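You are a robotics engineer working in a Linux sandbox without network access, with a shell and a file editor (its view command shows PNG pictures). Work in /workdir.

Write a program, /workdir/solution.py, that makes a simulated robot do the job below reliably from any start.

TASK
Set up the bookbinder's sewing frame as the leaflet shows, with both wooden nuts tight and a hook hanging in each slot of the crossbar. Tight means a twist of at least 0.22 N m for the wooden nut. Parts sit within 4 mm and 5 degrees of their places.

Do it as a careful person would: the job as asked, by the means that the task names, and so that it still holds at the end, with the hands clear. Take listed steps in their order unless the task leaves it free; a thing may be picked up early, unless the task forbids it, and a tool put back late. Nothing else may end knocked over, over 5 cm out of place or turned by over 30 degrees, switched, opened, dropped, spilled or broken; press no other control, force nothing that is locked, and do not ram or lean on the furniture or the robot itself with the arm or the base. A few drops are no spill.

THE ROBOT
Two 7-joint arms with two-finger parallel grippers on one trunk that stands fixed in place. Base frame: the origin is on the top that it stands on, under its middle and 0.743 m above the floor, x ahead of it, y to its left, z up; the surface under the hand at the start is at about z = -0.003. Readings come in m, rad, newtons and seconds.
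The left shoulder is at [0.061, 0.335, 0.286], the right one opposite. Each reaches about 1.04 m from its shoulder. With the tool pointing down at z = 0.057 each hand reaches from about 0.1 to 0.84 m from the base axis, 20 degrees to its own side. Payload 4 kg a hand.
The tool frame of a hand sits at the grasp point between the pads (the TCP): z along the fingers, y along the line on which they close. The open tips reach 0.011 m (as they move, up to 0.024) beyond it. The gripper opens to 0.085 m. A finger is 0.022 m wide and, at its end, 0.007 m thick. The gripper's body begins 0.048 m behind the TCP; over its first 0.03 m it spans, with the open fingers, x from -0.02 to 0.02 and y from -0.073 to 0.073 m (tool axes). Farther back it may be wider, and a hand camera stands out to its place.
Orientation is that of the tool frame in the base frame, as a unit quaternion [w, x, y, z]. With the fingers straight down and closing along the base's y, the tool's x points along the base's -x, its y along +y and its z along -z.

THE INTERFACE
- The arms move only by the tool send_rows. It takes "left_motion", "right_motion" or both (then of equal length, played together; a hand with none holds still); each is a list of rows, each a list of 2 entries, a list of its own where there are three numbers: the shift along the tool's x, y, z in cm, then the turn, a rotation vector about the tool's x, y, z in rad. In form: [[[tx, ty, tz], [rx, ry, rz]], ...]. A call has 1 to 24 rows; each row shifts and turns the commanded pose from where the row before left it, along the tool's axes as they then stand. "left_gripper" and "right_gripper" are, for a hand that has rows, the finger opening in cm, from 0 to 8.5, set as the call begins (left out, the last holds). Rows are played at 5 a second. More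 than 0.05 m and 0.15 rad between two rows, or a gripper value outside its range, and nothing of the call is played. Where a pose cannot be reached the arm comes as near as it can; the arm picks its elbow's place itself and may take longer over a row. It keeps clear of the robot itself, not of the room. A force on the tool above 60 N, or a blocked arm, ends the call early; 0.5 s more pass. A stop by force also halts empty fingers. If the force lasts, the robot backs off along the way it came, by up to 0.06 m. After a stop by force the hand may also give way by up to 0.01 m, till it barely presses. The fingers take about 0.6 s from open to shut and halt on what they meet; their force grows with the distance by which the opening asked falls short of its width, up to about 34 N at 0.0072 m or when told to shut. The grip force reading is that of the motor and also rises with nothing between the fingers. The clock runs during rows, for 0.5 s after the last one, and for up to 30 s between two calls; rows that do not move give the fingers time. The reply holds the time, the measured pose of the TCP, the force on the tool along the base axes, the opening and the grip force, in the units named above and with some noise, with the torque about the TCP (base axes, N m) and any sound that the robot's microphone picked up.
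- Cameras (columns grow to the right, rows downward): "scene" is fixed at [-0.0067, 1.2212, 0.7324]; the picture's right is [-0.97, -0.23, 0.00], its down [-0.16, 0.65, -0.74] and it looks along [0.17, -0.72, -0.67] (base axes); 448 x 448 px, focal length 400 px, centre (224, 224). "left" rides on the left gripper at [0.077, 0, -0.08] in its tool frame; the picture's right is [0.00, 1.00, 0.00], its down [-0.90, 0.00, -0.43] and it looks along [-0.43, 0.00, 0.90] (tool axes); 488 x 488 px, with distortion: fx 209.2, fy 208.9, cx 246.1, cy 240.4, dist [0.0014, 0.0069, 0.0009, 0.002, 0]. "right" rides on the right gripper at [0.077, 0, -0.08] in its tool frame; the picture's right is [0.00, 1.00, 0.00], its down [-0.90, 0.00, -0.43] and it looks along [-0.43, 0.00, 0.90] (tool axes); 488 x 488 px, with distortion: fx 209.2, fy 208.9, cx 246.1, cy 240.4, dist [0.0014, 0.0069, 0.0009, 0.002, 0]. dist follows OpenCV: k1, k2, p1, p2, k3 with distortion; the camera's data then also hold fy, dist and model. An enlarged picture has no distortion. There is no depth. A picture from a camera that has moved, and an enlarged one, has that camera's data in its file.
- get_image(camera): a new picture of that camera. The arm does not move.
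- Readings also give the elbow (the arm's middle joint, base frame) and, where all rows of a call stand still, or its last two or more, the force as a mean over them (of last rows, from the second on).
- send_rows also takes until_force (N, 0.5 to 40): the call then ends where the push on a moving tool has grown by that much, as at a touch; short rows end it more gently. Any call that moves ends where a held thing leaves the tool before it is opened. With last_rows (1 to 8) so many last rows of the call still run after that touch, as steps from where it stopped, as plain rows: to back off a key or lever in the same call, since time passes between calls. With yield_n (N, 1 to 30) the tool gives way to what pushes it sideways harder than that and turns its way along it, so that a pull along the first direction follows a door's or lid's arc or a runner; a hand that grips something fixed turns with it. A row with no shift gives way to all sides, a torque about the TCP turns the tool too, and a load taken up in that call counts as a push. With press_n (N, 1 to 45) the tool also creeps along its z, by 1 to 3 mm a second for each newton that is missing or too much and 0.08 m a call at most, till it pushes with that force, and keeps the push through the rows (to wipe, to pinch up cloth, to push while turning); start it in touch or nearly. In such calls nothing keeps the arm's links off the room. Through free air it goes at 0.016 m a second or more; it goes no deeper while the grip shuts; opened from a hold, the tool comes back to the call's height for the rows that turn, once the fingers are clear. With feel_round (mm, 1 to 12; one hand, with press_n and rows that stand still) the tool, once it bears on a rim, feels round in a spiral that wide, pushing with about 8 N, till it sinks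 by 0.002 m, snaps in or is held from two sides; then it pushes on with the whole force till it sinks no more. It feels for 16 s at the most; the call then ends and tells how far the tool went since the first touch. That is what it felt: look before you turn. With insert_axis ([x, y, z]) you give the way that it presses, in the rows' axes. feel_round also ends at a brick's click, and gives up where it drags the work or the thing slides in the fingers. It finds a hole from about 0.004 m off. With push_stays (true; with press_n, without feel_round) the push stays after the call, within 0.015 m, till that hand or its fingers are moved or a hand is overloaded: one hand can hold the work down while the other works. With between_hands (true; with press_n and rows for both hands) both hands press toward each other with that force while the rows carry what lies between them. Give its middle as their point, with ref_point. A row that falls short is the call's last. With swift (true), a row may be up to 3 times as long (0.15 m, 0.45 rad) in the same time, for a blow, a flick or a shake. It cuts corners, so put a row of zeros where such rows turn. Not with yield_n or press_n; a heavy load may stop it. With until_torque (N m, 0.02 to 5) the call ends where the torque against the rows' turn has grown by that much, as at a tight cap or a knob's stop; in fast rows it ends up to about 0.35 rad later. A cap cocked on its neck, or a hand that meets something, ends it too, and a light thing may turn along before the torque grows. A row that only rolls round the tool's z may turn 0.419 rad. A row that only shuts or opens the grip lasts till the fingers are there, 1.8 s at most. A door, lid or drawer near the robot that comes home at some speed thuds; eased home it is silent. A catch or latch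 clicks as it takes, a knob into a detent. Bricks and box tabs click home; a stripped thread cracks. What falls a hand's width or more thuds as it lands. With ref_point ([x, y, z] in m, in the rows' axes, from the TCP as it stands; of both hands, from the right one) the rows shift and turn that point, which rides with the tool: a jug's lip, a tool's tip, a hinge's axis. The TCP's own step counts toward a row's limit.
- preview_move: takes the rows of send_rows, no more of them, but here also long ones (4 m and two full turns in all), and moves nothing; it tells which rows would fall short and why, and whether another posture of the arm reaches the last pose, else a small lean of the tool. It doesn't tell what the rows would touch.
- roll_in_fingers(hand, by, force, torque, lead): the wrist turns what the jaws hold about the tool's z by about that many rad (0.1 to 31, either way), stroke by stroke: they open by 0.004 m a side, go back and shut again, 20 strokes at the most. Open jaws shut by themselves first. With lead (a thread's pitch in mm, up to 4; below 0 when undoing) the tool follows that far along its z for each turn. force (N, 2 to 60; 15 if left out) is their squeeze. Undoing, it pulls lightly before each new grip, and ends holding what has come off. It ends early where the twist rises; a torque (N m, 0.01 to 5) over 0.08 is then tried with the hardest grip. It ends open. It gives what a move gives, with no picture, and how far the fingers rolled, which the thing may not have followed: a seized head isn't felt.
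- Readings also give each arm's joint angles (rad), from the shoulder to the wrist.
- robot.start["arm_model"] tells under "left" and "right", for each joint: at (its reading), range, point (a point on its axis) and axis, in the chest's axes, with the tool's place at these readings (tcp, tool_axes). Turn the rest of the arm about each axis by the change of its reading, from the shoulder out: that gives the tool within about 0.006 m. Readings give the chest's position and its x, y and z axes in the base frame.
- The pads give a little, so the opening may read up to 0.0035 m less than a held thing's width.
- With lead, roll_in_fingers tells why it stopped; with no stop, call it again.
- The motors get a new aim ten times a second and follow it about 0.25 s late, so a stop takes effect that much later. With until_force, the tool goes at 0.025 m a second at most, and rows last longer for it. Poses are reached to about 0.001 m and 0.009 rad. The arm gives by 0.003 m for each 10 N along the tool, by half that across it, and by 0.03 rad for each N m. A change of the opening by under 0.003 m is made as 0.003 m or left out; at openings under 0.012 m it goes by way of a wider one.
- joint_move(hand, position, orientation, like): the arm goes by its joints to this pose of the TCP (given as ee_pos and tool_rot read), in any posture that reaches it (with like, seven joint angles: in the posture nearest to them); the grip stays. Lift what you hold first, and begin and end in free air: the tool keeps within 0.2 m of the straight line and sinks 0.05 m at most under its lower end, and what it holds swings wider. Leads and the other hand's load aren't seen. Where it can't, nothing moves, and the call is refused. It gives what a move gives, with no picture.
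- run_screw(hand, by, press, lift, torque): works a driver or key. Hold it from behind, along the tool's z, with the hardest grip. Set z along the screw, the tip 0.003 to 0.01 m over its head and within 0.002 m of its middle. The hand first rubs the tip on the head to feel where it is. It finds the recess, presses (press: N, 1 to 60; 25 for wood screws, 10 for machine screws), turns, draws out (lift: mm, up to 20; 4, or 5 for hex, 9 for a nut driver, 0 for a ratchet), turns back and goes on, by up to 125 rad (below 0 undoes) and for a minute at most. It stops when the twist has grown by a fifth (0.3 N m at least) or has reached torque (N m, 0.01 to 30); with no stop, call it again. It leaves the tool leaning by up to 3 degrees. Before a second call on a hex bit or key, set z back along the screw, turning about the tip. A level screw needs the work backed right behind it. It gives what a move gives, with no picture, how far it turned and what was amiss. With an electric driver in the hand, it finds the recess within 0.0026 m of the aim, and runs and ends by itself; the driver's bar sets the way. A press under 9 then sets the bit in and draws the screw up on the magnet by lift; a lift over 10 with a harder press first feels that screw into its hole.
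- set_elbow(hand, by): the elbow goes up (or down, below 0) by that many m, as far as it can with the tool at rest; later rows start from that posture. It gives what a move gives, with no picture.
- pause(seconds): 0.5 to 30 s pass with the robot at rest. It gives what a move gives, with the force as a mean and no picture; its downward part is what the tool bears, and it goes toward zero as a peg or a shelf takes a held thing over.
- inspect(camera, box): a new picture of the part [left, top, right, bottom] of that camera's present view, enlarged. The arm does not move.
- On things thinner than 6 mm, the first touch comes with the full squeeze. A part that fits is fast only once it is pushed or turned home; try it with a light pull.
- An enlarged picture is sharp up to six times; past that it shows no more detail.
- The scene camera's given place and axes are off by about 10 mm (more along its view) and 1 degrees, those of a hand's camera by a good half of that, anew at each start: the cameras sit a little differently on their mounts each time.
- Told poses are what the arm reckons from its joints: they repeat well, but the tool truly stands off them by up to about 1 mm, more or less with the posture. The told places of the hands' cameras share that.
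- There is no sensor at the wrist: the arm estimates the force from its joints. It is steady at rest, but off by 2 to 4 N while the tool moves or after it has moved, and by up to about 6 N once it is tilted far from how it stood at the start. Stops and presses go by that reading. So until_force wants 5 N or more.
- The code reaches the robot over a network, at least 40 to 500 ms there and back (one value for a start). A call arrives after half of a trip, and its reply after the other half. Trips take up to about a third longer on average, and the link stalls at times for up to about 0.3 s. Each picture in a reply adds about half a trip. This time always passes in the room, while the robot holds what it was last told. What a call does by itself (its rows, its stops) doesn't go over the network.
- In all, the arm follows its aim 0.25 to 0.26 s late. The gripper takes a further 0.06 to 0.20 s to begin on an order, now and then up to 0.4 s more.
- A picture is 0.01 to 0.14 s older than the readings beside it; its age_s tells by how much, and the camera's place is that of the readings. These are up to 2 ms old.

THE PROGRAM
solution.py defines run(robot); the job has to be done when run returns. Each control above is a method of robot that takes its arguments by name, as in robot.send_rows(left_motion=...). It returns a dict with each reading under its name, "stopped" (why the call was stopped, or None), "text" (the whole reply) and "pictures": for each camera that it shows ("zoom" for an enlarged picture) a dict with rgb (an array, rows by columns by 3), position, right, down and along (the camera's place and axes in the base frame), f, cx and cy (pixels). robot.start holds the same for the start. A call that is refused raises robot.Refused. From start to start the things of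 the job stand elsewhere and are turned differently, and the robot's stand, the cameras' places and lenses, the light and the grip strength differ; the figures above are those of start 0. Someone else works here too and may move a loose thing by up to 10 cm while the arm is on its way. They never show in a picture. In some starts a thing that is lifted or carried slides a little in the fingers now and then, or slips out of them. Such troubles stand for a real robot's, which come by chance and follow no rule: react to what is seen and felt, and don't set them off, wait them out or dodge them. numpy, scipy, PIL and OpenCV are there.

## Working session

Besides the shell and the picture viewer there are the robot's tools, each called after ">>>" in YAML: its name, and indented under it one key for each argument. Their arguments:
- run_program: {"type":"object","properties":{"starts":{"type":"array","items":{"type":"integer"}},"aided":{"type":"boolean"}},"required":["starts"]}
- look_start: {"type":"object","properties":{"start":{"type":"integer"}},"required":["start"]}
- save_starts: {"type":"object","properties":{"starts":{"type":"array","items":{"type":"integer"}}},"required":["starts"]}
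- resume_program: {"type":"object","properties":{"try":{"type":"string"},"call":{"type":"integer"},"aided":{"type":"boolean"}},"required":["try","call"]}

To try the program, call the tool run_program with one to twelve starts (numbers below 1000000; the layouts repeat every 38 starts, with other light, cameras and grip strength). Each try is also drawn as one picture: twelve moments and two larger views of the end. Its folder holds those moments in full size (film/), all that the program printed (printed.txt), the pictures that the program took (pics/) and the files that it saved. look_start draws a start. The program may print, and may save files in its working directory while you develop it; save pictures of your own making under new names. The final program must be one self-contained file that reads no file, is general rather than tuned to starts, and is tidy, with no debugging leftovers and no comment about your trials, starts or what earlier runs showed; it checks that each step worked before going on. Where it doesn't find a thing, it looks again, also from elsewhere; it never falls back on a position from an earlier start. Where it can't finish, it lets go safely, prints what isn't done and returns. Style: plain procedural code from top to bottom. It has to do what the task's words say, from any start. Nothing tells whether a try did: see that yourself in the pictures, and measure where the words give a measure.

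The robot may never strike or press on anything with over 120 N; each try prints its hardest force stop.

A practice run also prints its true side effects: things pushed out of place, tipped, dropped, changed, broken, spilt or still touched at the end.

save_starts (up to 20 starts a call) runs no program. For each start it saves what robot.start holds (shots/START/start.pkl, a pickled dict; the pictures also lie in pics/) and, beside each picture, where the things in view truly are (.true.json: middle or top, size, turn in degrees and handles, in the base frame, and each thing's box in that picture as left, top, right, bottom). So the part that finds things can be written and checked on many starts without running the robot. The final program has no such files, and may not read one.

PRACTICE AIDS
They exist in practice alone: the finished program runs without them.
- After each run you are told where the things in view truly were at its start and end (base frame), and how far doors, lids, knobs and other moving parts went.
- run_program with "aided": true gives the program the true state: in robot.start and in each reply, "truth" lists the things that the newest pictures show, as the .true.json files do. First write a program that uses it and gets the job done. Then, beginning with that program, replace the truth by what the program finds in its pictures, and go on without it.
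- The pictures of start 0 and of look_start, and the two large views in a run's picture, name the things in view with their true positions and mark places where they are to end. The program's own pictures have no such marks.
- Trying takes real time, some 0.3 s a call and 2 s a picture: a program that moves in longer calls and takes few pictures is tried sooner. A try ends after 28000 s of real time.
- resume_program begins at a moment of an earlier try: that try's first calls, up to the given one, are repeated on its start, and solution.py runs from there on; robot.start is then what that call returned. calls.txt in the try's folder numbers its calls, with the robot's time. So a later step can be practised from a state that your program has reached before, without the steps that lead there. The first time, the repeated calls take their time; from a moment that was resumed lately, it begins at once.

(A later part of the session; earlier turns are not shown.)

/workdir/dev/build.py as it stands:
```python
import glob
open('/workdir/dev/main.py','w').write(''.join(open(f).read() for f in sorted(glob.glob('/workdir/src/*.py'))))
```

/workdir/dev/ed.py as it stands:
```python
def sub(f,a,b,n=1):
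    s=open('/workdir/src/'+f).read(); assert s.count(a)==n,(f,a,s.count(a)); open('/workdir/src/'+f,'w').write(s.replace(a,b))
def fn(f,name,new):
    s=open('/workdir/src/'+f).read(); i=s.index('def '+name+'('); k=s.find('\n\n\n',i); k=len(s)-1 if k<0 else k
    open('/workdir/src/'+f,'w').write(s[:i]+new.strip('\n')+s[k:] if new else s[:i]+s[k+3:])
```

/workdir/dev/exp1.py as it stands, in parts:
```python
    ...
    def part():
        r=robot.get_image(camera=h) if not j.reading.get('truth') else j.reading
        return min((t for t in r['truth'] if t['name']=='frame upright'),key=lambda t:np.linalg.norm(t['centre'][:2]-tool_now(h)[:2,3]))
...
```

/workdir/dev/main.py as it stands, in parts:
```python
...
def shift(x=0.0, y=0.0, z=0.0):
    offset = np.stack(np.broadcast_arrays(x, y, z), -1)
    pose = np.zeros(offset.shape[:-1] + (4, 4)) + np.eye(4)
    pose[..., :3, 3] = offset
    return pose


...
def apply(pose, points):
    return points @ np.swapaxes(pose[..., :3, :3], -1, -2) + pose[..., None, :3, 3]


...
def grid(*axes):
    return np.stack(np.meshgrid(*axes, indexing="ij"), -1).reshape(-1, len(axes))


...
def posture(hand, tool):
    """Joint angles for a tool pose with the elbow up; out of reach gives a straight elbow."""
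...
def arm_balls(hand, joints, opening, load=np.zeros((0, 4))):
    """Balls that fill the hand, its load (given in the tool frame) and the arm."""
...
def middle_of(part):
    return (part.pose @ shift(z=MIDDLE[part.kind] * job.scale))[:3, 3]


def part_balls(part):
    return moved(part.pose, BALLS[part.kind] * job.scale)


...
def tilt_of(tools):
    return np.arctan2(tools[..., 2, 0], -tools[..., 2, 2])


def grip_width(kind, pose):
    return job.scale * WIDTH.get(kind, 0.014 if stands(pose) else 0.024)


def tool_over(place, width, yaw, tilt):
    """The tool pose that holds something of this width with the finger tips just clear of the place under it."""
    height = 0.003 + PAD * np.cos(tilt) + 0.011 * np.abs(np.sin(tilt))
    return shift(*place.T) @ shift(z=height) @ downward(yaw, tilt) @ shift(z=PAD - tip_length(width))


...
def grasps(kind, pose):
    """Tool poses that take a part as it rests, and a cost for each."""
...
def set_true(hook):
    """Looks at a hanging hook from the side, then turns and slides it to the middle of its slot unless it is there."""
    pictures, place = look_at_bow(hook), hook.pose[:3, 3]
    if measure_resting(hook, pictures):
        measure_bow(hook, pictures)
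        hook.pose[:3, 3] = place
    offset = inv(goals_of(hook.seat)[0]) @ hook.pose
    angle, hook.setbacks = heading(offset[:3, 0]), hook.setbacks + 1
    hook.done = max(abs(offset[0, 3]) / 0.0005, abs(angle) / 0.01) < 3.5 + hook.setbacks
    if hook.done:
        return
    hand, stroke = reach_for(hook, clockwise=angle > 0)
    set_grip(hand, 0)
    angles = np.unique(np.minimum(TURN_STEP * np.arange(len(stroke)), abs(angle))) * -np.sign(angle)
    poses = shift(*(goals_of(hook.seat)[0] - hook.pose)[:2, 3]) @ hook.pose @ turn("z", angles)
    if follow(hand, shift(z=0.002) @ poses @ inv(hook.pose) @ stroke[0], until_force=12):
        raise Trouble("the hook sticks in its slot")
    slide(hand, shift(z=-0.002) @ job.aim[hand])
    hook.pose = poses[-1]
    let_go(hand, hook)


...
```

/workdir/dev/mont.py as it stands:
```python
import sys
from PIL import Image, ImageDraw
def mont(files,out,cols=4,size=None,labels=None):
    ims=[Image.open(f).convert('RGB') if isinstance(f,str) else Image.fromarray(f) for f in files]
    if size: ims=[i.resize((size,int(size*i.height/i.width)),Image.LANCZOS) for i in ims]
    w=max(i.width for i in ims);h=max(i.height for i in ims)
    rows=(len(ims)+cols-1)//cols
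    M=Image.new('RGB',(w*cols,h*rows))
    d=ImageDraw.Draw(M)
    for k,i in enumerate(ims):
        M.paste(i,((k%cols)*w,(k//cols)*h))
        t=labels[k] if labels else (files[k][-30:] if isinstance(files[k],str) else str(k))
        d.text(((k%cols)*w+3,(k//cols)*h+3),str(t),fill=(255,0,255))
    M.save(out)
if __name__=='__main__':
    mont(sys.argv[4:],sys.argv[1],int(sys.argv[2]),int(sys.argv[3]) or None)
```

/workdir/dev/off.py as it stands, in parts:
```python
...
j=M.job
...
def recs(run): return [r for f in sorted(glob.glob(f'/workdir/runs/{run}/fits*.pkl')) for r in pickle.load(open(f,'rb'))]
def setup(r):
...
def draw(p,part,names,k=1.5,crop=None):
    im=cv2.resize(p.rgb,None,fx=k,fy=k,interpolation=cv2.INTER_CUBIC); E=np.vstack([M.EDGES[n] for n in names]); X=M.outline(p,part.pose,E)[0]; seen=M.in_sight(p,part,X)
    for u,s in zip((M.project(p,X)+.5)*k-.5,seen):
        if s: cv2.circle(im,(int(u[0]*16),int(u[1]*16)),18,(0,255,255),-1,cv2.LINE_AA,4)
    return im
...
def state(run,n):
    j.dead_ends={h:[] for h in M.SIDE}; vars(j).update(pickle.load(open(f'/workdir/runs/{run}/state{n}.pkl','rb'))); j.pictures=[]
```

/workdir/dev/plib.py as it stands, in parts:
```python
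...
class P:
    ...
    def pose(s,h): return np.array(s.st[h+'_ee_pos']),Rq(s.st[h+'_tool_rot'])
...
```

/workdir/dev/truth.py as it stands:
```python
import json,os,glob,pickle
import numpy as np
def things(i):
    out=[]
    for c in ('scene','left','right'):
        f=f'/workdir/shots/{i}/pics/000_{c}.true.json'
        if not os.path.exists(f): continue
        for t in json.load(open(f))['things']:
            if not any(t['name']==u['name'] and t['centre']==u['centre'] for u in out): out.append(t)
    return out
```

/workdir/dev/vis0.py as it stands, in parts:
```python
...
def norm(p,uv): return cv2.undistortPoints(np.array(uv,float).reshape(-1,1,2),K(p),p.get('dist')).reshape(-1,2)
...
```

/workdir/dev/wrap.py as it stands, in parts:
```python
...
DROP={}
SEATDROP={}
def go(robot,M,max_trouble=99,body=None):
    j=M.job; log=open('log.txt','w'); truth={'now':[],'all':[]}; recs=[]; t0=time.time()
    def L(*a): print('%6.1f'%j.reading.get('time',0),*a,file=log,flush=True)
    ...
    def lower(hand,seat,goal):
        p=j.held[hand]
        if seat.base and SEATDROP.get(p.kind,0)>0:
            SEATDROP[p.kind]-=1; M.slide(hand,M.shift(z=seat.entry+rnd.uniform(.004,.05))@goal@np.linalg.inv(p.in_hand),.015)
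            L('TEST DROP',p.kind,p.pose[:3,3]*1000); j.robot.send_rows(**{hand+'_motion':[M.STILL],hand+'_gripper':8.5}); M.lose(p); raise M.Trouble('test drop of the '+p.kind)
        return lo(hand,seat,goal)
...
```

```bash
cd /workdir; for r in runs/040*; do echo == $r; python - $r <<'E'
import sys,re
L=[l.rstrip() for l in open(sys.argv[1]+'/log.txt') if 'send_' not in l and 'NUT' not in l]
for i,l in enumerate(L):
    if 'TEST DROP' in l:
        out=[]
        for m in L[i+1:]:
            if ' rest ' in m: out.append(re.sub(r' moved \[.*?\]','',m).split('rest')[1].replace('  ',' '))
            if '> survey' in m: out.append('S')
            if re.search('> (pick_up|tighten|set_true)',m): out.append(m.split('>')[1]); break
        print(l.split()[0],' |'.join(out)[:420])
print(L[-2][:330])
E
done
```

```text
== runs/040_start158
236.4 S | upright sup 0.84 at [222. 413. 114.] err [ 0.7 -0.  0.7] yaw 19.4 tilt 0.2/0 | pick_up upright upright
418.1 S | crossbar sup 0.83 at [351. 358. 196.] err [-0.4 0.  0.2] yaw 0.1 tilt 0.2/0 | pick_up nut nut
562.5 S | nut sup 0.68 at [222. 414. 231.] err [ 0.6 0.5 -0.5] yaw -0.0 tilt 1.1/0 | tighten nut
938.3 S | nut sup 0.72 at [480. 304. 231.] err [ 0.8 -1. -0.4] yaw 0.0 tilt 0.6/0 | tighten nut
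1428.1 S | hook sup 0.88 at [291. 384. 186.] err [ 1.5 0.4 -0.9] yaw 143.0 tilt 0.5/0 | set_true hook
1610.3 S | hook sup 0.80 at [409. 334. 186.] err [-1. -0.3 -0.6] yaw -83.9 tilt 2.0/0 | set_true hook
1831.0 S | hook sup 0.85 at [349. 358. 186.] err [ 1.4 -1. -1.3] yaw 136.0 tilt 2.0/0 | set_true hook
1991.2 FINAL u[-0.3 0.9 -0.2] y-1.0 t0 u[-0.4 -0.5 -0.2] y-1.0 t0 c[-1.3 -0.2 -0.2] y0.0 t0 n[-0.4 -0.5 0.5] y-0.0 t0 n[-0.3 0.9 0.5] y0.0 t0 h[-0.6 0.7 0.9] y1.0 t0 h[-1. -0.6 0.9] y-1.0 t0 h[-2.2 -0.5 0.9] y0.0 t0
== runs/040_start159
335.5 S | upright sup 0.76 at [448. 298. 120.] err [-0.1 -0.5 0.5] yaw 9.9 tilt 0.1/0 | pick_up upright upright
577.9 S | crossbar sup 0.83 at [304. 298. 207.] err [ 0.5 -0.1 0.4] yaw 0.3 tilt 0.1/0 | pick_up nut nut
728.8 S | nut sup 0.67 at [448. 299. 241.] err [ 0.4 0.9 -1.1] yaw -0.0 tilt 0.8/0 | tighten nut
1164.7 S | nut sup 0.69 at [156. 298. 241.] err [-0.7 -0.2 -0.6] yaw -0.3 tilt 0.5/0 | tighten nut
1811.8 S | hook sup 0.48 at [300. 279. 203.] err [-70.8 -18.7  6. ] yaw 92.7 tilt 54.2/0 | hook sup 0.93 at [371. 298. 196.] err [-0.5 -0.1 -1.1] yaw -49.0 tilt 0.1/0 | set_true hook
2086.3 S | hook sup 0.82 at [237. 297. 197.] err [-0.3 0.4 -0.3] yaw -138.0 tilt 0.3/0 | set_true hook
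2298.4 S | hook sup 0.95 at [304. 297. 196.] err [ 0.3 -0.1 -1.4] yaw -51.0 tilt 0.2/0 | set_true hook
2630.0 FINAL u[ 0.3 0. -0.5] y-1.0 t0 u[-0.3 0. -0.5] y-1.0 t0 c[ 1. -1. -0.1] y0.0 t0 n[-0.3 0. -0.3] y0.0 t0 n[ 0.3 0. -0.3] y0.0 t0 h[ 2. -1. 0.5] y0.0 t0 h[ 3. -1. 0.5] y-2.0 t0 h[1. 0. 0.5] y1.0 t0
== runs/040_start160
284.5 S | upright sup 0.76 at [429. 205. 116.] err [ 1. -0.6 -0.2] yaw -9.4 tilt 0.1/0 | pick_up upright upright
712.0 S | crossbar sup 0.89 at [292. 238. 200.] err [0.2 0.5 0.6] yaw -0.3 tilt 0.1/0 | pick_up nut nut
870.5 S | nut sup 0.75 at [429. 205. 232.] err [ 0.5 -0.6 0.4] yaw -0.0 tilt 0.9/0 | tighten nut
1313.6 S | nut sup 0.62 at [156. 269. 232.] err [-0.1 -0.3 -0.4] yaw -0.4 tilt 0.7/0 | tighten nut
1918.6 S | hook sup 0.87 at [357. 222. 189.] err [ 0.1 -0.4 0.4] yaw 20.7 tilt 0.8/0 | set_true hook
2195.9 S | hook sup 0.37 at [173. 273. 230.] err [-120.9  34.5  40.8] yaw -77.1 tilt 132.8/0 | hook sup 0.89 at [295. 238. 191.] err [0.6 0.1 2.2] yaw -91.1 tilt 1.8/0 | set_true hook
2459.5 S | hook sup 0.89 at [230. 251. 191.] err [ 1.2 -0.4 1.6] yaw 16.1 tilt 1.3/0 | set_true hook
2699.9 FINAL u[0.9 0.1 0.5] y-1.0 t0 u[-0.2 -0.1 0.5] y-1.0 t0 c[-0.8 0.3 0.2] y0.0 t0 n[ 0.9 0.1 -0.1] y0.0 t0 n[-0.2 -0.1 -0.1] y0.0 t0 h[-1.5 -0.9 0.4] y1.0 t0 h[-1.1 0.5 0.4] y-1.0 t0 h[-2.2 -1.4 0.4] y0.0 t0
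== runs/040_start161
201.0 S | upright sup 0.76 at [306. 226. 109.] err [-0.4 1.1 -1.7] yaw -12.1 tilt 0.1/0 | pick_up upright upright
538.5 S | crossbar sup 0.75 at [394. 328. 191.] err [ 0.  0.1 -0.2] yaw 0.2 tilt 0.2/0 | pick_up nut nut
675.0 S | nut sup 0.72 at [484. 431. 225.] err [ 0.6 0.1 -2.4] yaw 0.1 tilt 0.5/0 | tighten nut
1057.8 S | nut sup 0.71 at [307. 226. 226.] err [-0.4 0.3 -1.3] yaw 0.4 tilt 0.5/0 | tighten nut
1549.1 S | hook sup 0.78 at [352. 282. 182.] err [-1. 2. 0.] yaw 78.8 tilt 5.0/0 | set_true hook
1755.0 S | hook sup 0.89 at [438. 374. 180.] err [ 1.3 -0.7 -2. ] yaw -89.2 tilt 1.3/0 | set_true hook
1962.8 S | hook sup 0.89 at [396. 329. 181.] err [-0.1 0.7 -0.6] yaw 32.1 tilt 1.3/0 | set_true hook
2187.2 FINAL u[-0.4 -0.4 0.6] y-1.0 t0 u[-0.4 1.2 0.6] y0.0 t0 c[-0. 0. -0.] y0.0 t0 n[-0.4 1.2 0.3] y0.0 t0 n[-0.4 -0.4 0.3] y-0.0 t0 h[-0.1 -1.4 0.8] y2.0 t0 h[-0.4 0.2 0.8] y-1.0 t0 h[-0.4 -0.8 0.8] y3.0 t0
```

```bash
cd /workdir/dev; python - <<'E'
from ed import *
sub('f_do.py','abs(offset[0, 3]) / 0.0005','abs(offset[0, 3]) / 0.0004')
s=open('wrap.py').read()
s=s.replace("M.shift(z=seat.entry+rnd.uniform(.004,.05))@goal","M.shift(*rnd.uniform(-ASIDE,ASIDE,2),seat.entry+rnd.uniform(.02,.05))@goal").replace("SEATDROP={}\n","SEATDROP={}\nASIDE=0.\n")
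open('wrap.py','w').write(s)
E
python build.py; cd ..; cat > solution.py <<'E'
import sys; sys.path.insert(0,'/workdir/dev')
import main as M, wrap
def run(robot):
    wrap.SEATDROP={'upright':1,'crossbar':1,'nut':1,'hook':2}; wrap.ASIDE=.012
    wrap.go(robot,M,max_trouble=14)
E
```

```text
(no output)
```

>>> run_program:
  starts: [162,163,164,165,166,167]
  aided: true

```text
start 162: the program ran to its end; ended at 2829 s after 1290 calls; force stops 0; side effects: none; picture: runs/041_start162/film.png
truly, at the start (base frame, m): sewing frame bed middle [0.305, 0.406, 0.017], turned 3.0 degrees; frame upright middle [0.402, 0.793, 0.108], turned 126.0 degrees; frame upright middle [0.268, 0.563, 0.108], turned 136.0 degrees; crossbar middle [0.073, 0.638, 0.01], turned -4.0 degrees; tape hook middle [0.265, 0.208, 0.058], turned -115.0 degrees; tape hook middle [0.241, 0.157, 0.058], turned -115.0 degrees; tape hook middle [0.217, 0.106, 0.058], turned -115.0 degrees; wooden nut middle [0.149, 0.739, 0.013], turned 91.0 degrees; wooden nut middle [0.146, 0.552, 0.013], turned -178.0 degrees; letter o type middle [0.33, 0.018, 0.016], turned -85.0 degrees; letter p type middle [0.334, -0.025, 0.016], turned -85.0 degrees; letter a type middle [0.281, 0.013, 0.016], turned -85.0 degrees; upright stand middle [0.222, 0.841, 0.016], turned -85.0 degrees; hook stand middle [0.241, 0.157, 0.039], turned -115.0 degrees; letter e type middle [0.285, -0.029, 0.016], turned -85.0 degrees; letter r type middle [0.338, -0.067, 0.016], turned -85.0 degrees
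truly, at the end (base frame, m): sewing frame bed middle [0.305, 0.406, 0.017], turned 3.0 degrees; frame upright middle [0.44, 0.463, 0.117], turned 92.0 degrees; frame upright middle [0.164, 0.45, 0.117], turned 92.0 degrees; crossbar middle [0.302, 0.457, 0.198], turned 2.0 degrees; tape hook middle [0.367, 0.46, 0.189], turned 2.0 degrees; tape hook middle [0.239, 0.455, 0.189], turned 2.0 degrees; tape hook middle [0.302, 0.458, 0.189], turned 1.0 degrees; wooden nut middle [0.44, 0.463, 0.221], turned 19.0 degrees; wooden nut middle [0.164, 0.45, 0.221], turned 86.0 degrees; steel chase middle [0.332, -0.319, 0.009], turned -85.0 degrees; leaflet middle [0.645, -0.289, 0.134], turned -85.0 degrees; letter y type middle [0.346, -0.153, 0.016], turned -85.0 degrees; letter l type middle [0.298, -0.157, 0.016], turned -85.0 degrees
Trouble: test drop of the upright
Trouble: test drop of the crossbar
Trouble: the nut is not where it was
Trouble: test drop of the nut
Trouble: test drop of the hook
Trouble: test drop of the hook
Trouble: the fingers missed the hook

start 163: the program ran to its end; ended at 2659 s after 1478 calls; force stops 0; side effects: none; picture: runs/041_start163/film.png
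truly, at the start (base frame, m): sewing frame bed middle [0.442, 0.312, 0.009], turned -42.0 degrees; frame upright middle [0.677, 0.73, 0.103], turned -17.0 degrees; frame upright middle [0.567, 0.586, 0.103], turned -120.0 degrees; crossbar middle [0.599, 0.444, 0.002], turned 134.0 degrees; tape hook middle [0.213, 0.21, 0.051], turned -122.0 degrees; tape hook middle [0.182, 0.161, 0.051], turned -122.0 degrees; tape hook middle [0.152, 0.112, 0.051], turned -122.0 degrees; wooden nut middle [0.365, 0.608, 0.005], turned -110.0 degrees; wooden nut middle [0.783, 0.416, 0.005], turned -28.0 degrees; letter o type middle [0.166, -0.043, 0.009], turned -133.0 degrees; hook stand middle [0.182, 0.161, 0.031], turned -122.0 degrees; letter a type middle [0.127, -0.007, 0.009], turned -133.0 degrees; letter p type middle [0.134, -0.078, 0.009], turned -133.0 degrees; letter e type middle [0.095, -0.042, 0.009], turned -133.0 degrees
truly, at the end (base frame, m): sewing frame bed middle [0.442, 0.312, 0.009], turned -42.0 degrees; frame upright middle [0.372, 0.446, 0.111], turned -42.0 degrees; frame upright middle [0.582, 0.257, 0.111], turned -43.0 degrees; crossbar middle [0.476, 0.352, 0.195], turned 138.0 degrees; tape hook middle [0.525, 0.307, 0.185], turned -43.0 degrees; tape hook middle [0.476, 0.351, 0.185], turned -41.0 degrees; tape hook middle [0.428, 0.395, 0.185], turned -41.0 degrees; wooden nut middle [0.582, 0.257, 0.218], turned 139.0 degrees; wooden nut middle [0.372, 0.446, 0.218], turned 135.0 degrees
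Trouble: test drop of the upright
Trouble: the upright is not where it was
Trouble: the upright slipped out of the fingers
Trouble: test drop of the crossbar
Trouble: test drop of the nut
Trouble: the nut is not between the fingers
Trouble: test drop of the hook
Trouble: test drop of the hook

start 164: the program ran to its end; ended at 2686 s after 1245 calls; force stops 0; side effects: none; picture: runs/041_start164/film.png
truly, at the start (base frame, m): sewing frame bed middle [0.373, 0.323, 0.01], turned -35.0 degrees; frame upright middle [0.547, 0.596, 0.102], turned 12.0 degrees; frame upright middle [0.835, 0.555, 0.102], turned -29.0 degrees; crossbar middle [0.565, 0.428, 0.003], turned -39.0 degrees; tape hook middle [0.356, 0.083, 0.051], turned -162.0 degrees; tape hook middle [0.302, 0.065, 0.051], turned -162.0 degrees; tape hook middle [0.248, 0.047, 0.051], turned -162.0 degrees; wooden nut middle [0.339, 0.562, 0.005], turned -86.0 degrees; wooden nut middle [0.577, 0.769, 0.005], turned 15.0 degrees; hook stand middle [0.302, 0.065, 0.032], turned -162.0 degrees; letter o type middle [0.189, -0.034, 0.011], turned -130.0 degrees; upright stand middle [0.688, 0.612, 0.009], turned 50.0 degrees; letter a type middle [0.146, 0.002, 0.011], turned -130.0 degrees; letter p type middle [0.157, -0.072, 0.011], turned -130.0 degrees; letter e type middle [0.114, -0.036, 0.011], turned -130.0 degrees; letter r type middle [0.125, -0.11, 0.011], turned -130.0 degrees
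truly, at the end (base frame, m): sewing frame bed middle [0.374, 0.323, 0.01], turned -35.0 degrees; frame upright middle [0.29, 0.445, 0.11], turned -36.0 degrees; frame upright middle [0.517, 0.284, 0.11], turned 54.0 degrees; crossbar middle [0.403, 0.365, 0.192], turned -35.0 degrees; tape hook middle [0.456, 0.327, 0.183], turned -36.0 degrees; tape hook middle [0.35, 0.402, 0.183], turned -36.0 degrees; tape hook middle [0.402, 0.365, 0.183], turned -37.0 degrees; wooden nut middle [0.517, 0.284, 0.216], turned -58.0 degrees; wooden nut middle [0.29, 0.445, 0.216], turned -115.0 degrees
Trouble: test drop of the upright
Trouble: test drop of the crossbar
Trouble: test drop of the nut
Trouble: the nut is not between the fingers
Trouble: the nut slipped out of the fingers
Trouble: test drop of the hook
Trouble: test drop of the hook

start 165: the program ran to its end; ended at 842 s after 341 calls; force stops 0; side effects: none; picture: runs/041_start165/film.png
truly, at the start (base frame, m): sewing frame bed middle [0.312, -0.146, 0.012], turned -179.0 degrees; frame upright middle [0.086, 0.213, 0.011], turned 90.0 degrees; frame upright middle [0.389, 0.294, 0.099], turned -166.0 degrees; crossbar middle [0.329, 0.069, 0.005], turned 28.0 degrees; tape hook middle [0.269, -0.349, 0.05], turned -72.0 degrees; tape hook middle [0.286, -0.4, 0.05], turned -72.0 degrees; tape hook middle [0.302, -0.451, 0.05], turned -72.0 degrees; wooden nut middle [0.102, 0.133, 0.007], turned 10.0 degrees; wooden nut middle [0.337, 0.43, 0.007], turned -165.0 degrees; leaflet middle [0.616, 0.014, 0.135], turned -91.0 degrees; hook stand middle [0.286, -0.4, 0.032], turned -72.0 degrees; upright stand middle [0.247, 0.262, 0.011], turned -90.0 degrees; book middle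 [0.605, 0.352, 0.034], turned -90.0 degrees; book middle [0.605, 0.352, 0.008], turned -94.0 degrees; letter o type middle [0.322, -0.549, 0.012], turned -91.0 degrees
truly, at the end (base frame, m): sewing frame bed middle [0.312, -0.146, 0.012], turned -179.0 degrees; frame upright middle [0.446, -0.192, 0.107], turned -179.0 degrees; frame upright middle [0.492, -0.097, 0.011], turned 4.0 degrees; crossbar middle [0.329, 0.069, 0.005], turned 28.0 degrees; tape hook middle [0.269, -0.349, 0.05], turned -72.0 degrees; tape hook middle [0.286, -0.4, 0.05], turned -72.0 degrees; tape hook middle [0.302, -0.451, 0.05], turned -72.0 degrees; wooden nut middle [0.102, 0.133, 0.007], turned 10.0 degrees; wooden nut middle [0.337, 0.43, 0.007], turned -165.0 degrees; leaflet middle [0.617, 0.014, 0.135], turned -91.0 degrees; hook stand middle [0.286, -0.4, 0.032], turned -72.0 degrees
Trouble: test drop of the upright
Trouble: no grasp takes the upright to its place
Trouble: no grasp takes the upright to its place
Trouble: no grasp takes the upright to its place
Trouble: no grasp takes the upright to its place
Trouble: no grasp takes the upright to its place
Trouble: no grasp takes the upright to its place
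Trouble: no grasp takes the upright to its place
Trouble: no grasp takes the upright to its place
Trouble: no grasp takes the upright to its place
Trouble: no grasp takes the upright to its place
Trouble: no grasp takes the upright to its place
Trouble: no grasp takes the upright to its place
Trouble: no grasp takes the upright to its place
Trouble: no grasp takes the upright to its place
stopped by the wrapper

start 166: the program ran to its end; ended at 2907 s after 1529 calls; force stops 0; side effects: none; picture: runs/041_start166/film.png
truly, at the start (base frame, m): sewing frame bed middle [0.455, 0.322, 0.016], turned -130.0 degrees; frame upright middle [0.604, 0.801, 0.109], turned -62.0 degrees; frame upright middle [0.289, 0.371, 0.109], turned -130.0 degrees; crossbar middle [0.556, 0.547, 0.009], turned -42.0 degrees; tape hook middle [0.221, 0.188, 0.057], turned -153.0 degrees; tape hook middle [0.17, 0.162, 0.057], turned -153.0 degrees; wooden nut middle [0.377, 0.668, 0.011], turned -155.0 degrees; wooden nut middle [0.535, 0.715, 0.011], turned 32.0 degrees; leaflet middle [0.609, 0.149, 0.135], turned -134.0 degrees; hook stand middle [0.17, 0.162, 0.038], turned -153.0 degrees; letter o type middle [0.165, -0.051, 0.016], turned -130.0 degrees; letter a type middle [0.126, -0.019, 0.016], turned -130.0 degrees; type case middle [0.088, -0.103, 0.004], turned -130.0 degrees
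truly, at the end (base frame, m): sewing frame bed middle [0.455, 0.322, 0.016], turned -130.0 degrees; frame upright middle [0.405, 0.181, 0.117], turned -41.0 degrees; frame upright middle [0.585, 0.396, 0.117], turned -40.0 degrees; crossbar middle [0.495, 0.289, 0.201], turned 50.0 degrees; tape hook middle [0.452, 0.239, 0.191], turned -129.0 degrees; tape hook middle [0.495, 0.289, 0.191], turned -130.0 degrees; tape hook middle [0.478, 0.173, 0.005], turned 133.0 degrees; wooden nut middle [0.585, 0.396, 0.224], turned 61.0 degrees; wooden nut middle [0.405, 0.181, 0.224], turned 99.0 degrees; leaflet middle [0.61, 0.148, 0.135], turned -134.0 degrees
Trouble: test drop of the upright
Trouble: test drop of the crossbar
Trouble: the crossbar is not where it was put
Trouble: the crossbar is not to be seen in the fingers
Trouble: the crossbar is not to be seen in the fingers
Trouble: the crossbar is not to be seen in the fingers
Trouble: test drop of the nut
Trouble: test drop of the hook
Trouble: the hook does not go in
Trouble: test drop of the hook
Trouble: the left arm finds no free way
Trouble: no grasp takes the hook to its place
Trouble: no grasp takes the hook to its place
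Trouble: no grasp takes the hook to its place
Trouble: no grasp takes the hook to its place
stopped by the wrapper

start 167: the program ran to its end; ended at 2147 s after 828 calls; force stops 0; side effects: none; picture: runs/041_start167/film.png
truly, at the start (base frame, m): sewing frame bed middle [0.292, -0.118, 0.012], turned 1.0 degrees; frame upright middle [0.216, 0.043, 0.108], turned -42.0 degrees; frame upright middle [0.13, 0.037, 0.108], turned 127.0 degrees; crossbar middle [0.357, 0.149, 0.005], turned 3.0 degrees; tape hook middle [0.228, -0.308, 0.055], turned -75.0 degrees; tape hook middle [0.243, -0.365, 0.055], turned -75.0 degrees; tape hook middle [0.259, -0.422, 0.055], turned -75.0 degrees; wooden nut middle [0.183, 0.392, 0.007], turned 61.0 degrees; wooden nut middle [0.226, 0.278, 0.007], turned -159.0 degrees; letter o type middle [0.37, -0.514, 0.013], turned -88.0 degrees; letter p type middle [0.372, -0.563, 0.013], turned -88.0 degrees; letter a type middle [0.315, -0.517, 0.013], turned -88.0 degrees; letter r type middle [0.374, -0.612, 0.013], turned -88.0 degrees; letter e type middle [0.317, -0.565, 0.013], turned -88.0 degrees; letter g type middle [0.319, -0.614, 0.013], turned -88.0 degrees; type case middle [0.346, -0.613, 0.0], turned -88.0 degrees
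truly, at the end (base frame, m): sewing frame bed middle [0.292, -0.118, 0.012], turned 1.0 degrees; frame upright middle [0.013, -0.062, 0.024], turned -179.0 degrees; frame upright middle [0.146, -0.066, 0.117], turned 90.0 degrees; crossbar middle [0.357, 0.149, 0.005], turned 3.0 degrees; tape hook middle [0.228, -0.308, 0.055], turned -75.0 degrees; tape hook middle [0.243, -0.365, 0.055], turned -75.0 degrees; tape hook middle [0.259, -0.422, 0.055], turned -75.0 degrees; wooden nut middle [0.183, 0.392, 0.007], turned 61.0 degrees; wooden nut middle [0.226, 0.278, 0.007], turned -159.0 degrees; hook stand middle [0.243, -0.365, 0.035], turned -75.0 degrees
Trouble: test drop of the upright
Trouble: one upright is not to be seen
Trouble: one upright is not to be seen
Trouble: one upright is not to be seen
Trouble: one upright is not to be seen
Trouble: one upright is not to be seen
Trouble: the upright is not where it was
Trouble: the upright is not where it was
Trouble: no grasp takes the upright to its place
Trouble: no grasp takes the upright to its place
Trouble: no grasp takes the upright to its place
Trouble: no grasp takes the upright to its place
Trouble: no grasp takes the upright to its place
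Trouble: no grasp takes the upright to its place
Trouble: no grasp takes the upright to its place
stopped by the wrapper
```

```bash
cd /workdir/dev; for r in 165 166 167; do echo == $r; grep -v "send_\|NUT" ../runs/041_start$r/log.txt | grep -B12 -m1 "no grasp" | sed -E "s/ moved \[[^]]*\]//; s/  +/ /g" | cut -c1-130; done; cat > t6.py <<'E'
from off import *
ims=[]
for run,kind in(('041_start165','upright'),('041_start166','hook'),('041_start167','upright')):
    r=[r for r in recs(run) if r['kind']==kind and r['tag']=='rest'][-1]; part,pics=setup(r); part.pose=r['after']
    ims+=[draw(pics[k],part,[kind],.9) for k in(len(pics)//2,-1)]
mont(ims[0::2]+ims[1::2],'/tmp/a.png',3)
E
python t6.py
```

```text
== 165
 572.8 < lower short -0.8
 585.6 rest upright sup 0.80 at [ 83. -794. 11.] err [ 0.2 -0.6 -0.3] yaw -3.8 tilt 90.7/90
 585.6 > pick_up upright upright
 600.8 rest upright sup 0.83 at [ 82. -793. 10.] err [-0.6 -0.4 -0.9] yaw -1.7 tilt 90.3/90
 610.1 rest upright sup 0.81 at [ 83. -793. 10.] err [-0.5 -0.3 -0.9] yaw -2.1 tilt 90.4/90
 615.9 < pick_up right tilt 52
 615.9 > put_down right upright
 636.6 held upright sup 0.93 at [ 447. -193. 183.] err [ 0.5 -0.8 -0.8] yaw 0.0 tilt 0.4/0
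 636.6 base bed sup 0.90 at [ 312. -147. 12.] err [ 0.4 -1.2 -0.3] yaw 0.4 tilt 0.0/0
 653.4 < lower short -1.1
 667.5 rest upright sup 0.88 at [ 446. -192. 106.] err [-0.3 -0.3 -0.9] yaw 0.4 tilt 0.0/0
 667.5 > spare_seat upright upright
 667.5 !! spare_seat no grasp takes the upright to its place state 1
== 166
2831.6 rest hook sup 0.79 at [452. 240. 192.] err [-0.4 1.1 1.3] yaw -0.5 tilt 0.0/0
2831.6 side hook sup 1.00 at [452. 240. 192.] err [-0.4 1.1 1.3] yaw -0.5 tilt 0.0/0
2831.6 > reach_for hook
2831.6 < plan_turning left tilt -0 n 40
2846.2 base crossbar sup 0.84 at [495. 289. 202.] err [-0.3 0.3 1.2] yaw 0.3 tilt 0.0/0
2846.2 rest hook sup 0.84 at [451. 238. 193.] err [-0.9 -0.6 1.7] yaw -0.7 tilt 0.0/0
2873.4 base crossbar sup 0.82 at [494. 289. 201.] err [-0.9 -0.4 0.1] yaw 0.1 tilt 0.0/0
2873.4 rest hook sup 0.87 at [452. 240. 191.] err [-0.2 0.5 0.4] yaw -0.9 tilt 0.0/0
2873.4 > set_true hook
2882.8 rest hook sup 0.79 at [452. 241. 192.] err [0. 1.6 1.1] yaw -0.9 tilt 0.0/0
2882.8 side hook sup 1.00 at [452. 241. 192.] err [0. 1.6 1.1] yaw 0.1 tilt 0.0/0
2882.8 > spare_seat hook hook
2882.8 !! spare_seat no grasp takes the hook to its place state 11
== 167
1951.2 rest upright sup 0.51 at [ 346. -621. 15.] err [ 200.3 -554.6 -101.8] yaw 5.6 tilt 87.0/0
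1951.2 > pick_up upright upright
1970.7 rest upright sup 0.42 at [ 348. -622. 15.] err [ 202.4 -556. -102.4] yaw 7.1 tilt 88.0/0
1970.7 !! pick_up the upright is not where it was state 7
1975.0 > seek upright
1975.0 > survey 
2038.0 suspect 8 upright 10 at [ 27. -135. 93.] err [ 13.5 -72.5 69. ] yaw -44.2 tilt 56.6/100
2038.0 suspect 8 upright 10 at [ 45. -150. 107.] err [ 32.1 -88.5 83.3] yaw -41.8 tilt 122.6/100
2038.0 suspect 8 upright 10 at [ 580. -173. 13.] err [ 433.7 -106.6 -103.8] yaw -0.5 tilt 90.0/0
2038.0 > look_at upright 
2071.9 rest upright sup 0.55 at [ 28. -146. 103.] err [ 15.4 -83.7 79.4] yaw 28.2 tilt 138.5/100
2071.9 > spare_seat upright upright
2071.9 !! spare_seat no grasp takes the upright to its place state 8
```

View /tmp/a.png

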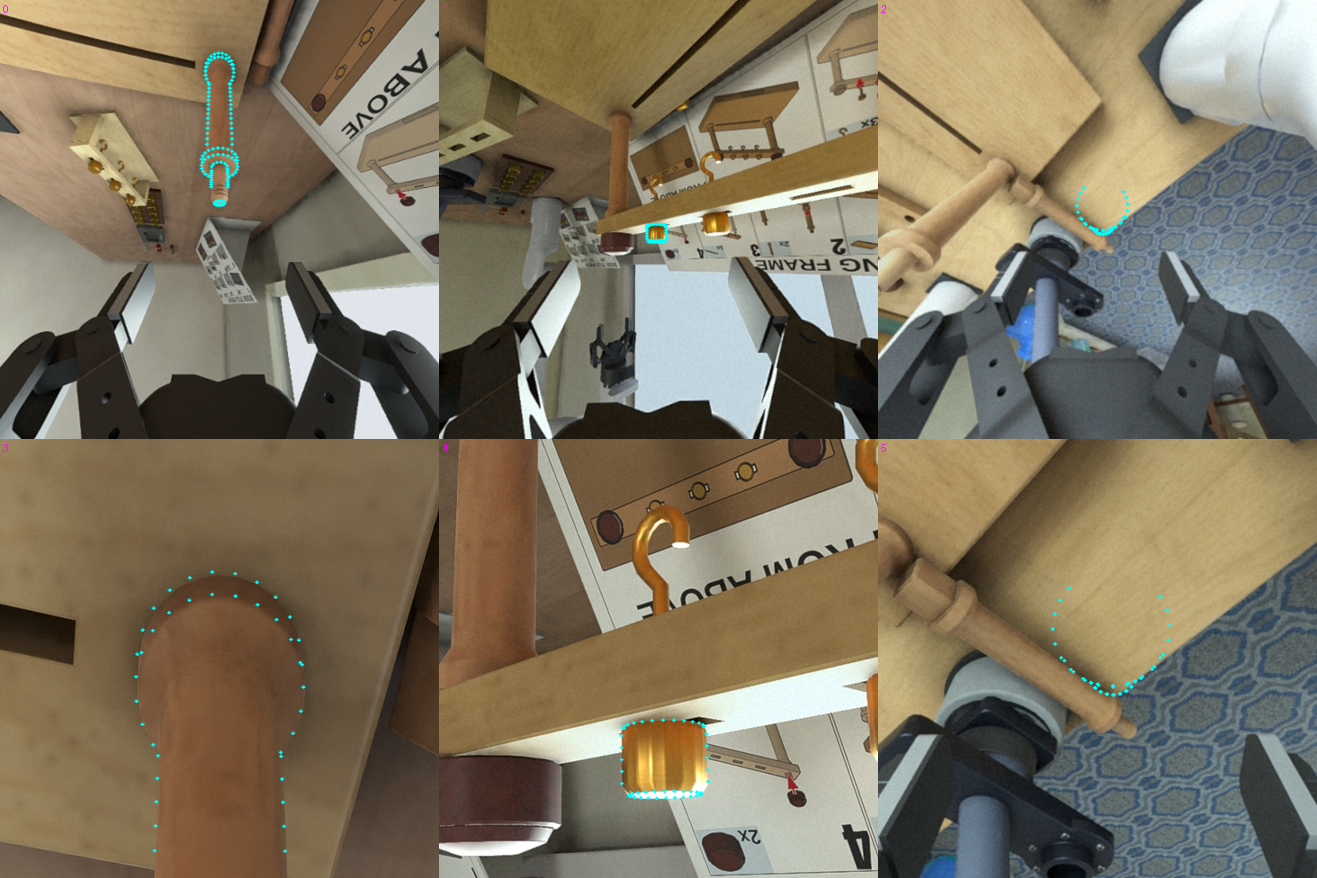

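```bash
cd /workdir/dev; grep -l "no grasp" ../runs/*/log.txt; cat > t7.py <<'E'
from off import *
from scipy.spatial import cKDTree
def gaps(hand,tools,opening,part):
    q=M.posture(hand,tools); ok=np.minimum(q-M.JOINT_LOW,M.JOINT_HIGH-q).min(-1)>0
    B=M.arm_balls(hand,q,opening); c,r=B[...,:3],B[...,3]
    O=np.vstack([M.TRUNK_BALLS]+[M.part_balls(p) for p in j.parts if p is not part])
    g=np.stack([j.obstacles.query(c)[0]+.005-r,(np.linalg.norm(c[...,None,:]-O[:,:3],axis=-1)-O[:,3]).min(-1)-r,c[...,2]-j.table+.004-r,-(c[...,:2]@j.room[:,:2].T+j.room[:,2]).max(-1)-r],-1)
    g[~ok]=-9; return g
if __name__=='__main__':
  for run,n in [a.split(':') for a in sys.argv[1:]]:
    state(run,n); part=[p for p in j.parts if p.fallen and not p.seat][-1]; print(run,part.kind,M.middle_of(part),part.pose[:3,2],'in bed',M.apply(np.linalg.inv(j.bed.pose),M.part_balls(part)[[0,-1],:3]).round(3).tolist())
    tools,costs=M.grasps(part.kind,part.pose); w=M.grip_width(part.kind,part.pose)
    tops=M.part_balls(part)[:,:3]+[0,0,.01]; A=M.grid(np.arange(len(tops)),np.arange(16)*np.pi/8,np.arange(-6,7)*.15)
    press=M.tool_over(tops[A[:,0].astype(int)],0,A[:,1],A[:,2])
    for hand in M.SIDE:
        for lab,T,o in(('grasp',tools,w+.016),('narrow',tools,w+.006),('press',press,0)):
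            g=gaps(hand,T,o,part); m=g.min((1,2)); k=m.argmax(); print('  ',hand,lab,'best gap %.1f'%(m[k]*1000),'ball,what',np.unravel_index(g[k].argmin(),g[k].shape),'n ok',(m>-.004).sum(),'tilt %.2f'%M.tilt_of(T[k]))
E
python t7.py 041_start165:1 041_start166:11; grep -m1 "no grasp" ../runs/030_start5/log.txt
```

```text
../runs/024_start18/log.txt
../runs/024_start19/log.txt
../runs/029_start15/log.txt
../runs/029_start29/log.txt
../runs/029_start34/log.txt
../runs/030_start0/log.txt
../runs/030_start1/log.txt
../runs/030_start13/log.txt
../runs/032_start121/log.txt
../runs/041_start165/log.txt
../runs/041_start166/log.txt
../runs/041_start167/log.txt
041_start165 upright [ 0.493  -0.0977  0.0101] [-0.0655  0.9978 -0.0124] in bed [[-0.185, -0.005, -0.017], [-0.178, -0.19, -0.019]]
   left grasp best gap -6.8 ball,what (8, 0) n ok 0 tilt 0.75
   left narrow best gap -5.5 ball,what (8, 0) n ok 0 tilt 0.75
   left press best gap 27.5 ball,what (0, 0) n ok 711 tilt -0.15
   right grasp best gap -6.8 ball,what (8, 0) n ok 0 tilt 0.75
   right narrow best gap -5.5 ball,what (8, 0) n ok 0 tilt 0.75
   right press best gap 27.5 ball,what (0, 0) n ok 767 tilt -0.15
041_start166 hook [0.4974 0.1909 0.0096] [0.7066 0.6865 0.1718] in bed [[0.072, 0.064, -0.028], [0.122, 0.059, -0.037]]
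   left grasp best gap -9.2 ball,what (8, 0) n ok 0 tilt -0.30
   left narrow best gap -8.3 ball,what (2, 0) n ok 0 tilt 0.15
   left press best gap 3.1 ball,what (8, 0) n ok 30 tilt -0.15
   right grasp best gap -9.2 ball,what (8, 0) n ok 0 tilt -0.30
   right narrow best gap -8.3 ball,what (2, 0) n ok 0 tilt 0.15
   right press best gap 3.1 ball,what (8, 0) n ok 16 tilt -0.15
```

```bash
cd /workdir/dev; for r in 029_start15 029_start29 029_start34 030_start0 030_start1 030_start13 032_start121; do l=$(grep "no grasp" ../runs/$r/log.txt | tail -1); echo "$r $(grep -c 'no grasp' ../runs/$r/log.txt) $l"; python t7.py $r:${l##* } 2>&1 | grep -v narrow | tail -5; done
```

```text
029_start15 6 1539.8 !! spare_seat no grasp takes the hook to its place state 6
Traceback (most recent call last):
  File "/workdir/dev/t7.py", line 11, in <module>
    state(run,n); part=[p for p in j.parts if p.fallen and not p.seat][-1]; print(run,part.kind,M.middle_of(part),part.pose[:3,2],'in bed',M.apply(np.linalg.inv(j.bed.pose),M.part_balls(part)[[0,-1],:3]).round(3).tolist())
                                              ^^^^^^^^
AttributeError: 'types.SimpleNamespace' object has no attribute 'fallen'
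029_start29 6 1310.2 !! spare_seat no grasp takes the hook to its place state 6
Traceback (most recent call last):
  File "/workdir/dev/t7.py", line 11, in <module>
    state(run,n); part=[p for p in j.parts if p.fallen and not p.seat][-1]; print(run,part.kind,M.middle_of(part),part.pose[:3,2],'in bed',M.apply(np.linalg.inv(j.bed.pose),M.part_balls(part)[[0,-1],:3]).round(3).tolist())
                                              ^^^^^^^^
AttributeError: 'types.SimpleNamespace' object has no attribute 'fallen'
029_start34 2 1592.4 !! spare_seat no grasp takes the hook to its place state 7
Traceback (most recent call last):
  File "/workdir/dev/t7.py", line 11, in <module>
    state(run,n); part=[p for p in j.parts if p.fallen and not p.seat][-1]; print(run,part.kind,M.middle_of(part),part.pose[:3,2],'in bed',M.apply(np.linalg.inv(j.bed.pose),M.part_balls(part)[[0,-1],:3]).round(3).tolist())
                                              ^^^^^^^^
AttributeError: 'types.SimpleNamespace' object has no attribute 'fallen'
030_start0 8 1770.7 !! spare_seat no grasp takes the hook to its place state 10
030_start0 hook [0.2709 0.3351 0.3077] [ 0.0029 -0.0061  1.    ] in bed [[0.063, 0.002, 0.277], [0.063, 0.002, 0.228]]
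   left grasp best gap 48.3 ball,what (21, 1) n ok 200 tilt 0.75
   left press best gap 48.3 ball,what (21, 1) n ok 574 tilt 0.45
   right grasp best gap 48.3 ball,what (21, 1) n ok 53 tilt -0.75
   right press best gap 48.3 ball,what (21, 1) n ok 165 tilt -0.90
030_start1 1 1436.2 !! pick_up no grasp takes the hook to its place state 3
030_start1 hook [0.4186 0.3377 0.0445] [-0.1591  0.98    0.1196] in bed [[-0.046, -0.078, 0.01], [0.004, -0.07, 0.004]]
   left grasp best gap 11.4 ball,what (5, 0) n ok 20 tilt -0.60
   left press best gap 37.8 ball,what (13, 1) n ok 256 tilt -0.45
   right grasp best gap 21.3 ball,what (0, 0) n ok 13 tilt -0.45
   right press best gap 38.5 ball,what (13, 1) n ok 177 tilt -0.45
030_start13 4 2169.3 !! spare_seat no grasp takes the hook to its place state 10
030_start13 hook [ 0.2238 -0.1938  0.0415] [ 0.0162 -0.9837 -0.1791] in bed [[0.088, -0.002, 0.01], [0.088, -0.049, 0.019]]
   left grasp best gap -9.9 ball,what (11, 0) n ok 0 tilt -0.90
   left press best gap 35.9 ball,what (5, 1) n ok 65 tilt -0.75
   right grasp best gap -9.9 ball,what (11, 0) n ok 0 tilt -0.90
   right press best gap 35.9 ball,what (5, 1) n ok 68 tilt -0.75
032_start121 1 1621.2 !! pick_up no grasp takes the hook to its place state 4
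032_start121 hook [0.251  0.2161 0.0447] [ 0.9893 -0.1457 -0.0087] in bed [[-0.052, -0.081, 0.011], [-0.105, -0.073, 0.012]]
   left grasp best gap 21.2 ball,what (5, 0) n ok 19 tilt -0.90
   left press best gap 44.5 ball,what (5, 0) n ok 174 tilt -0.60
   right grasp best gap 21.2 ball,what (5, 0) n ok 27 tilt -0.90
   right press best gap 44.5 ball,what (0, 0) n ok 262 tilt -0.60
```

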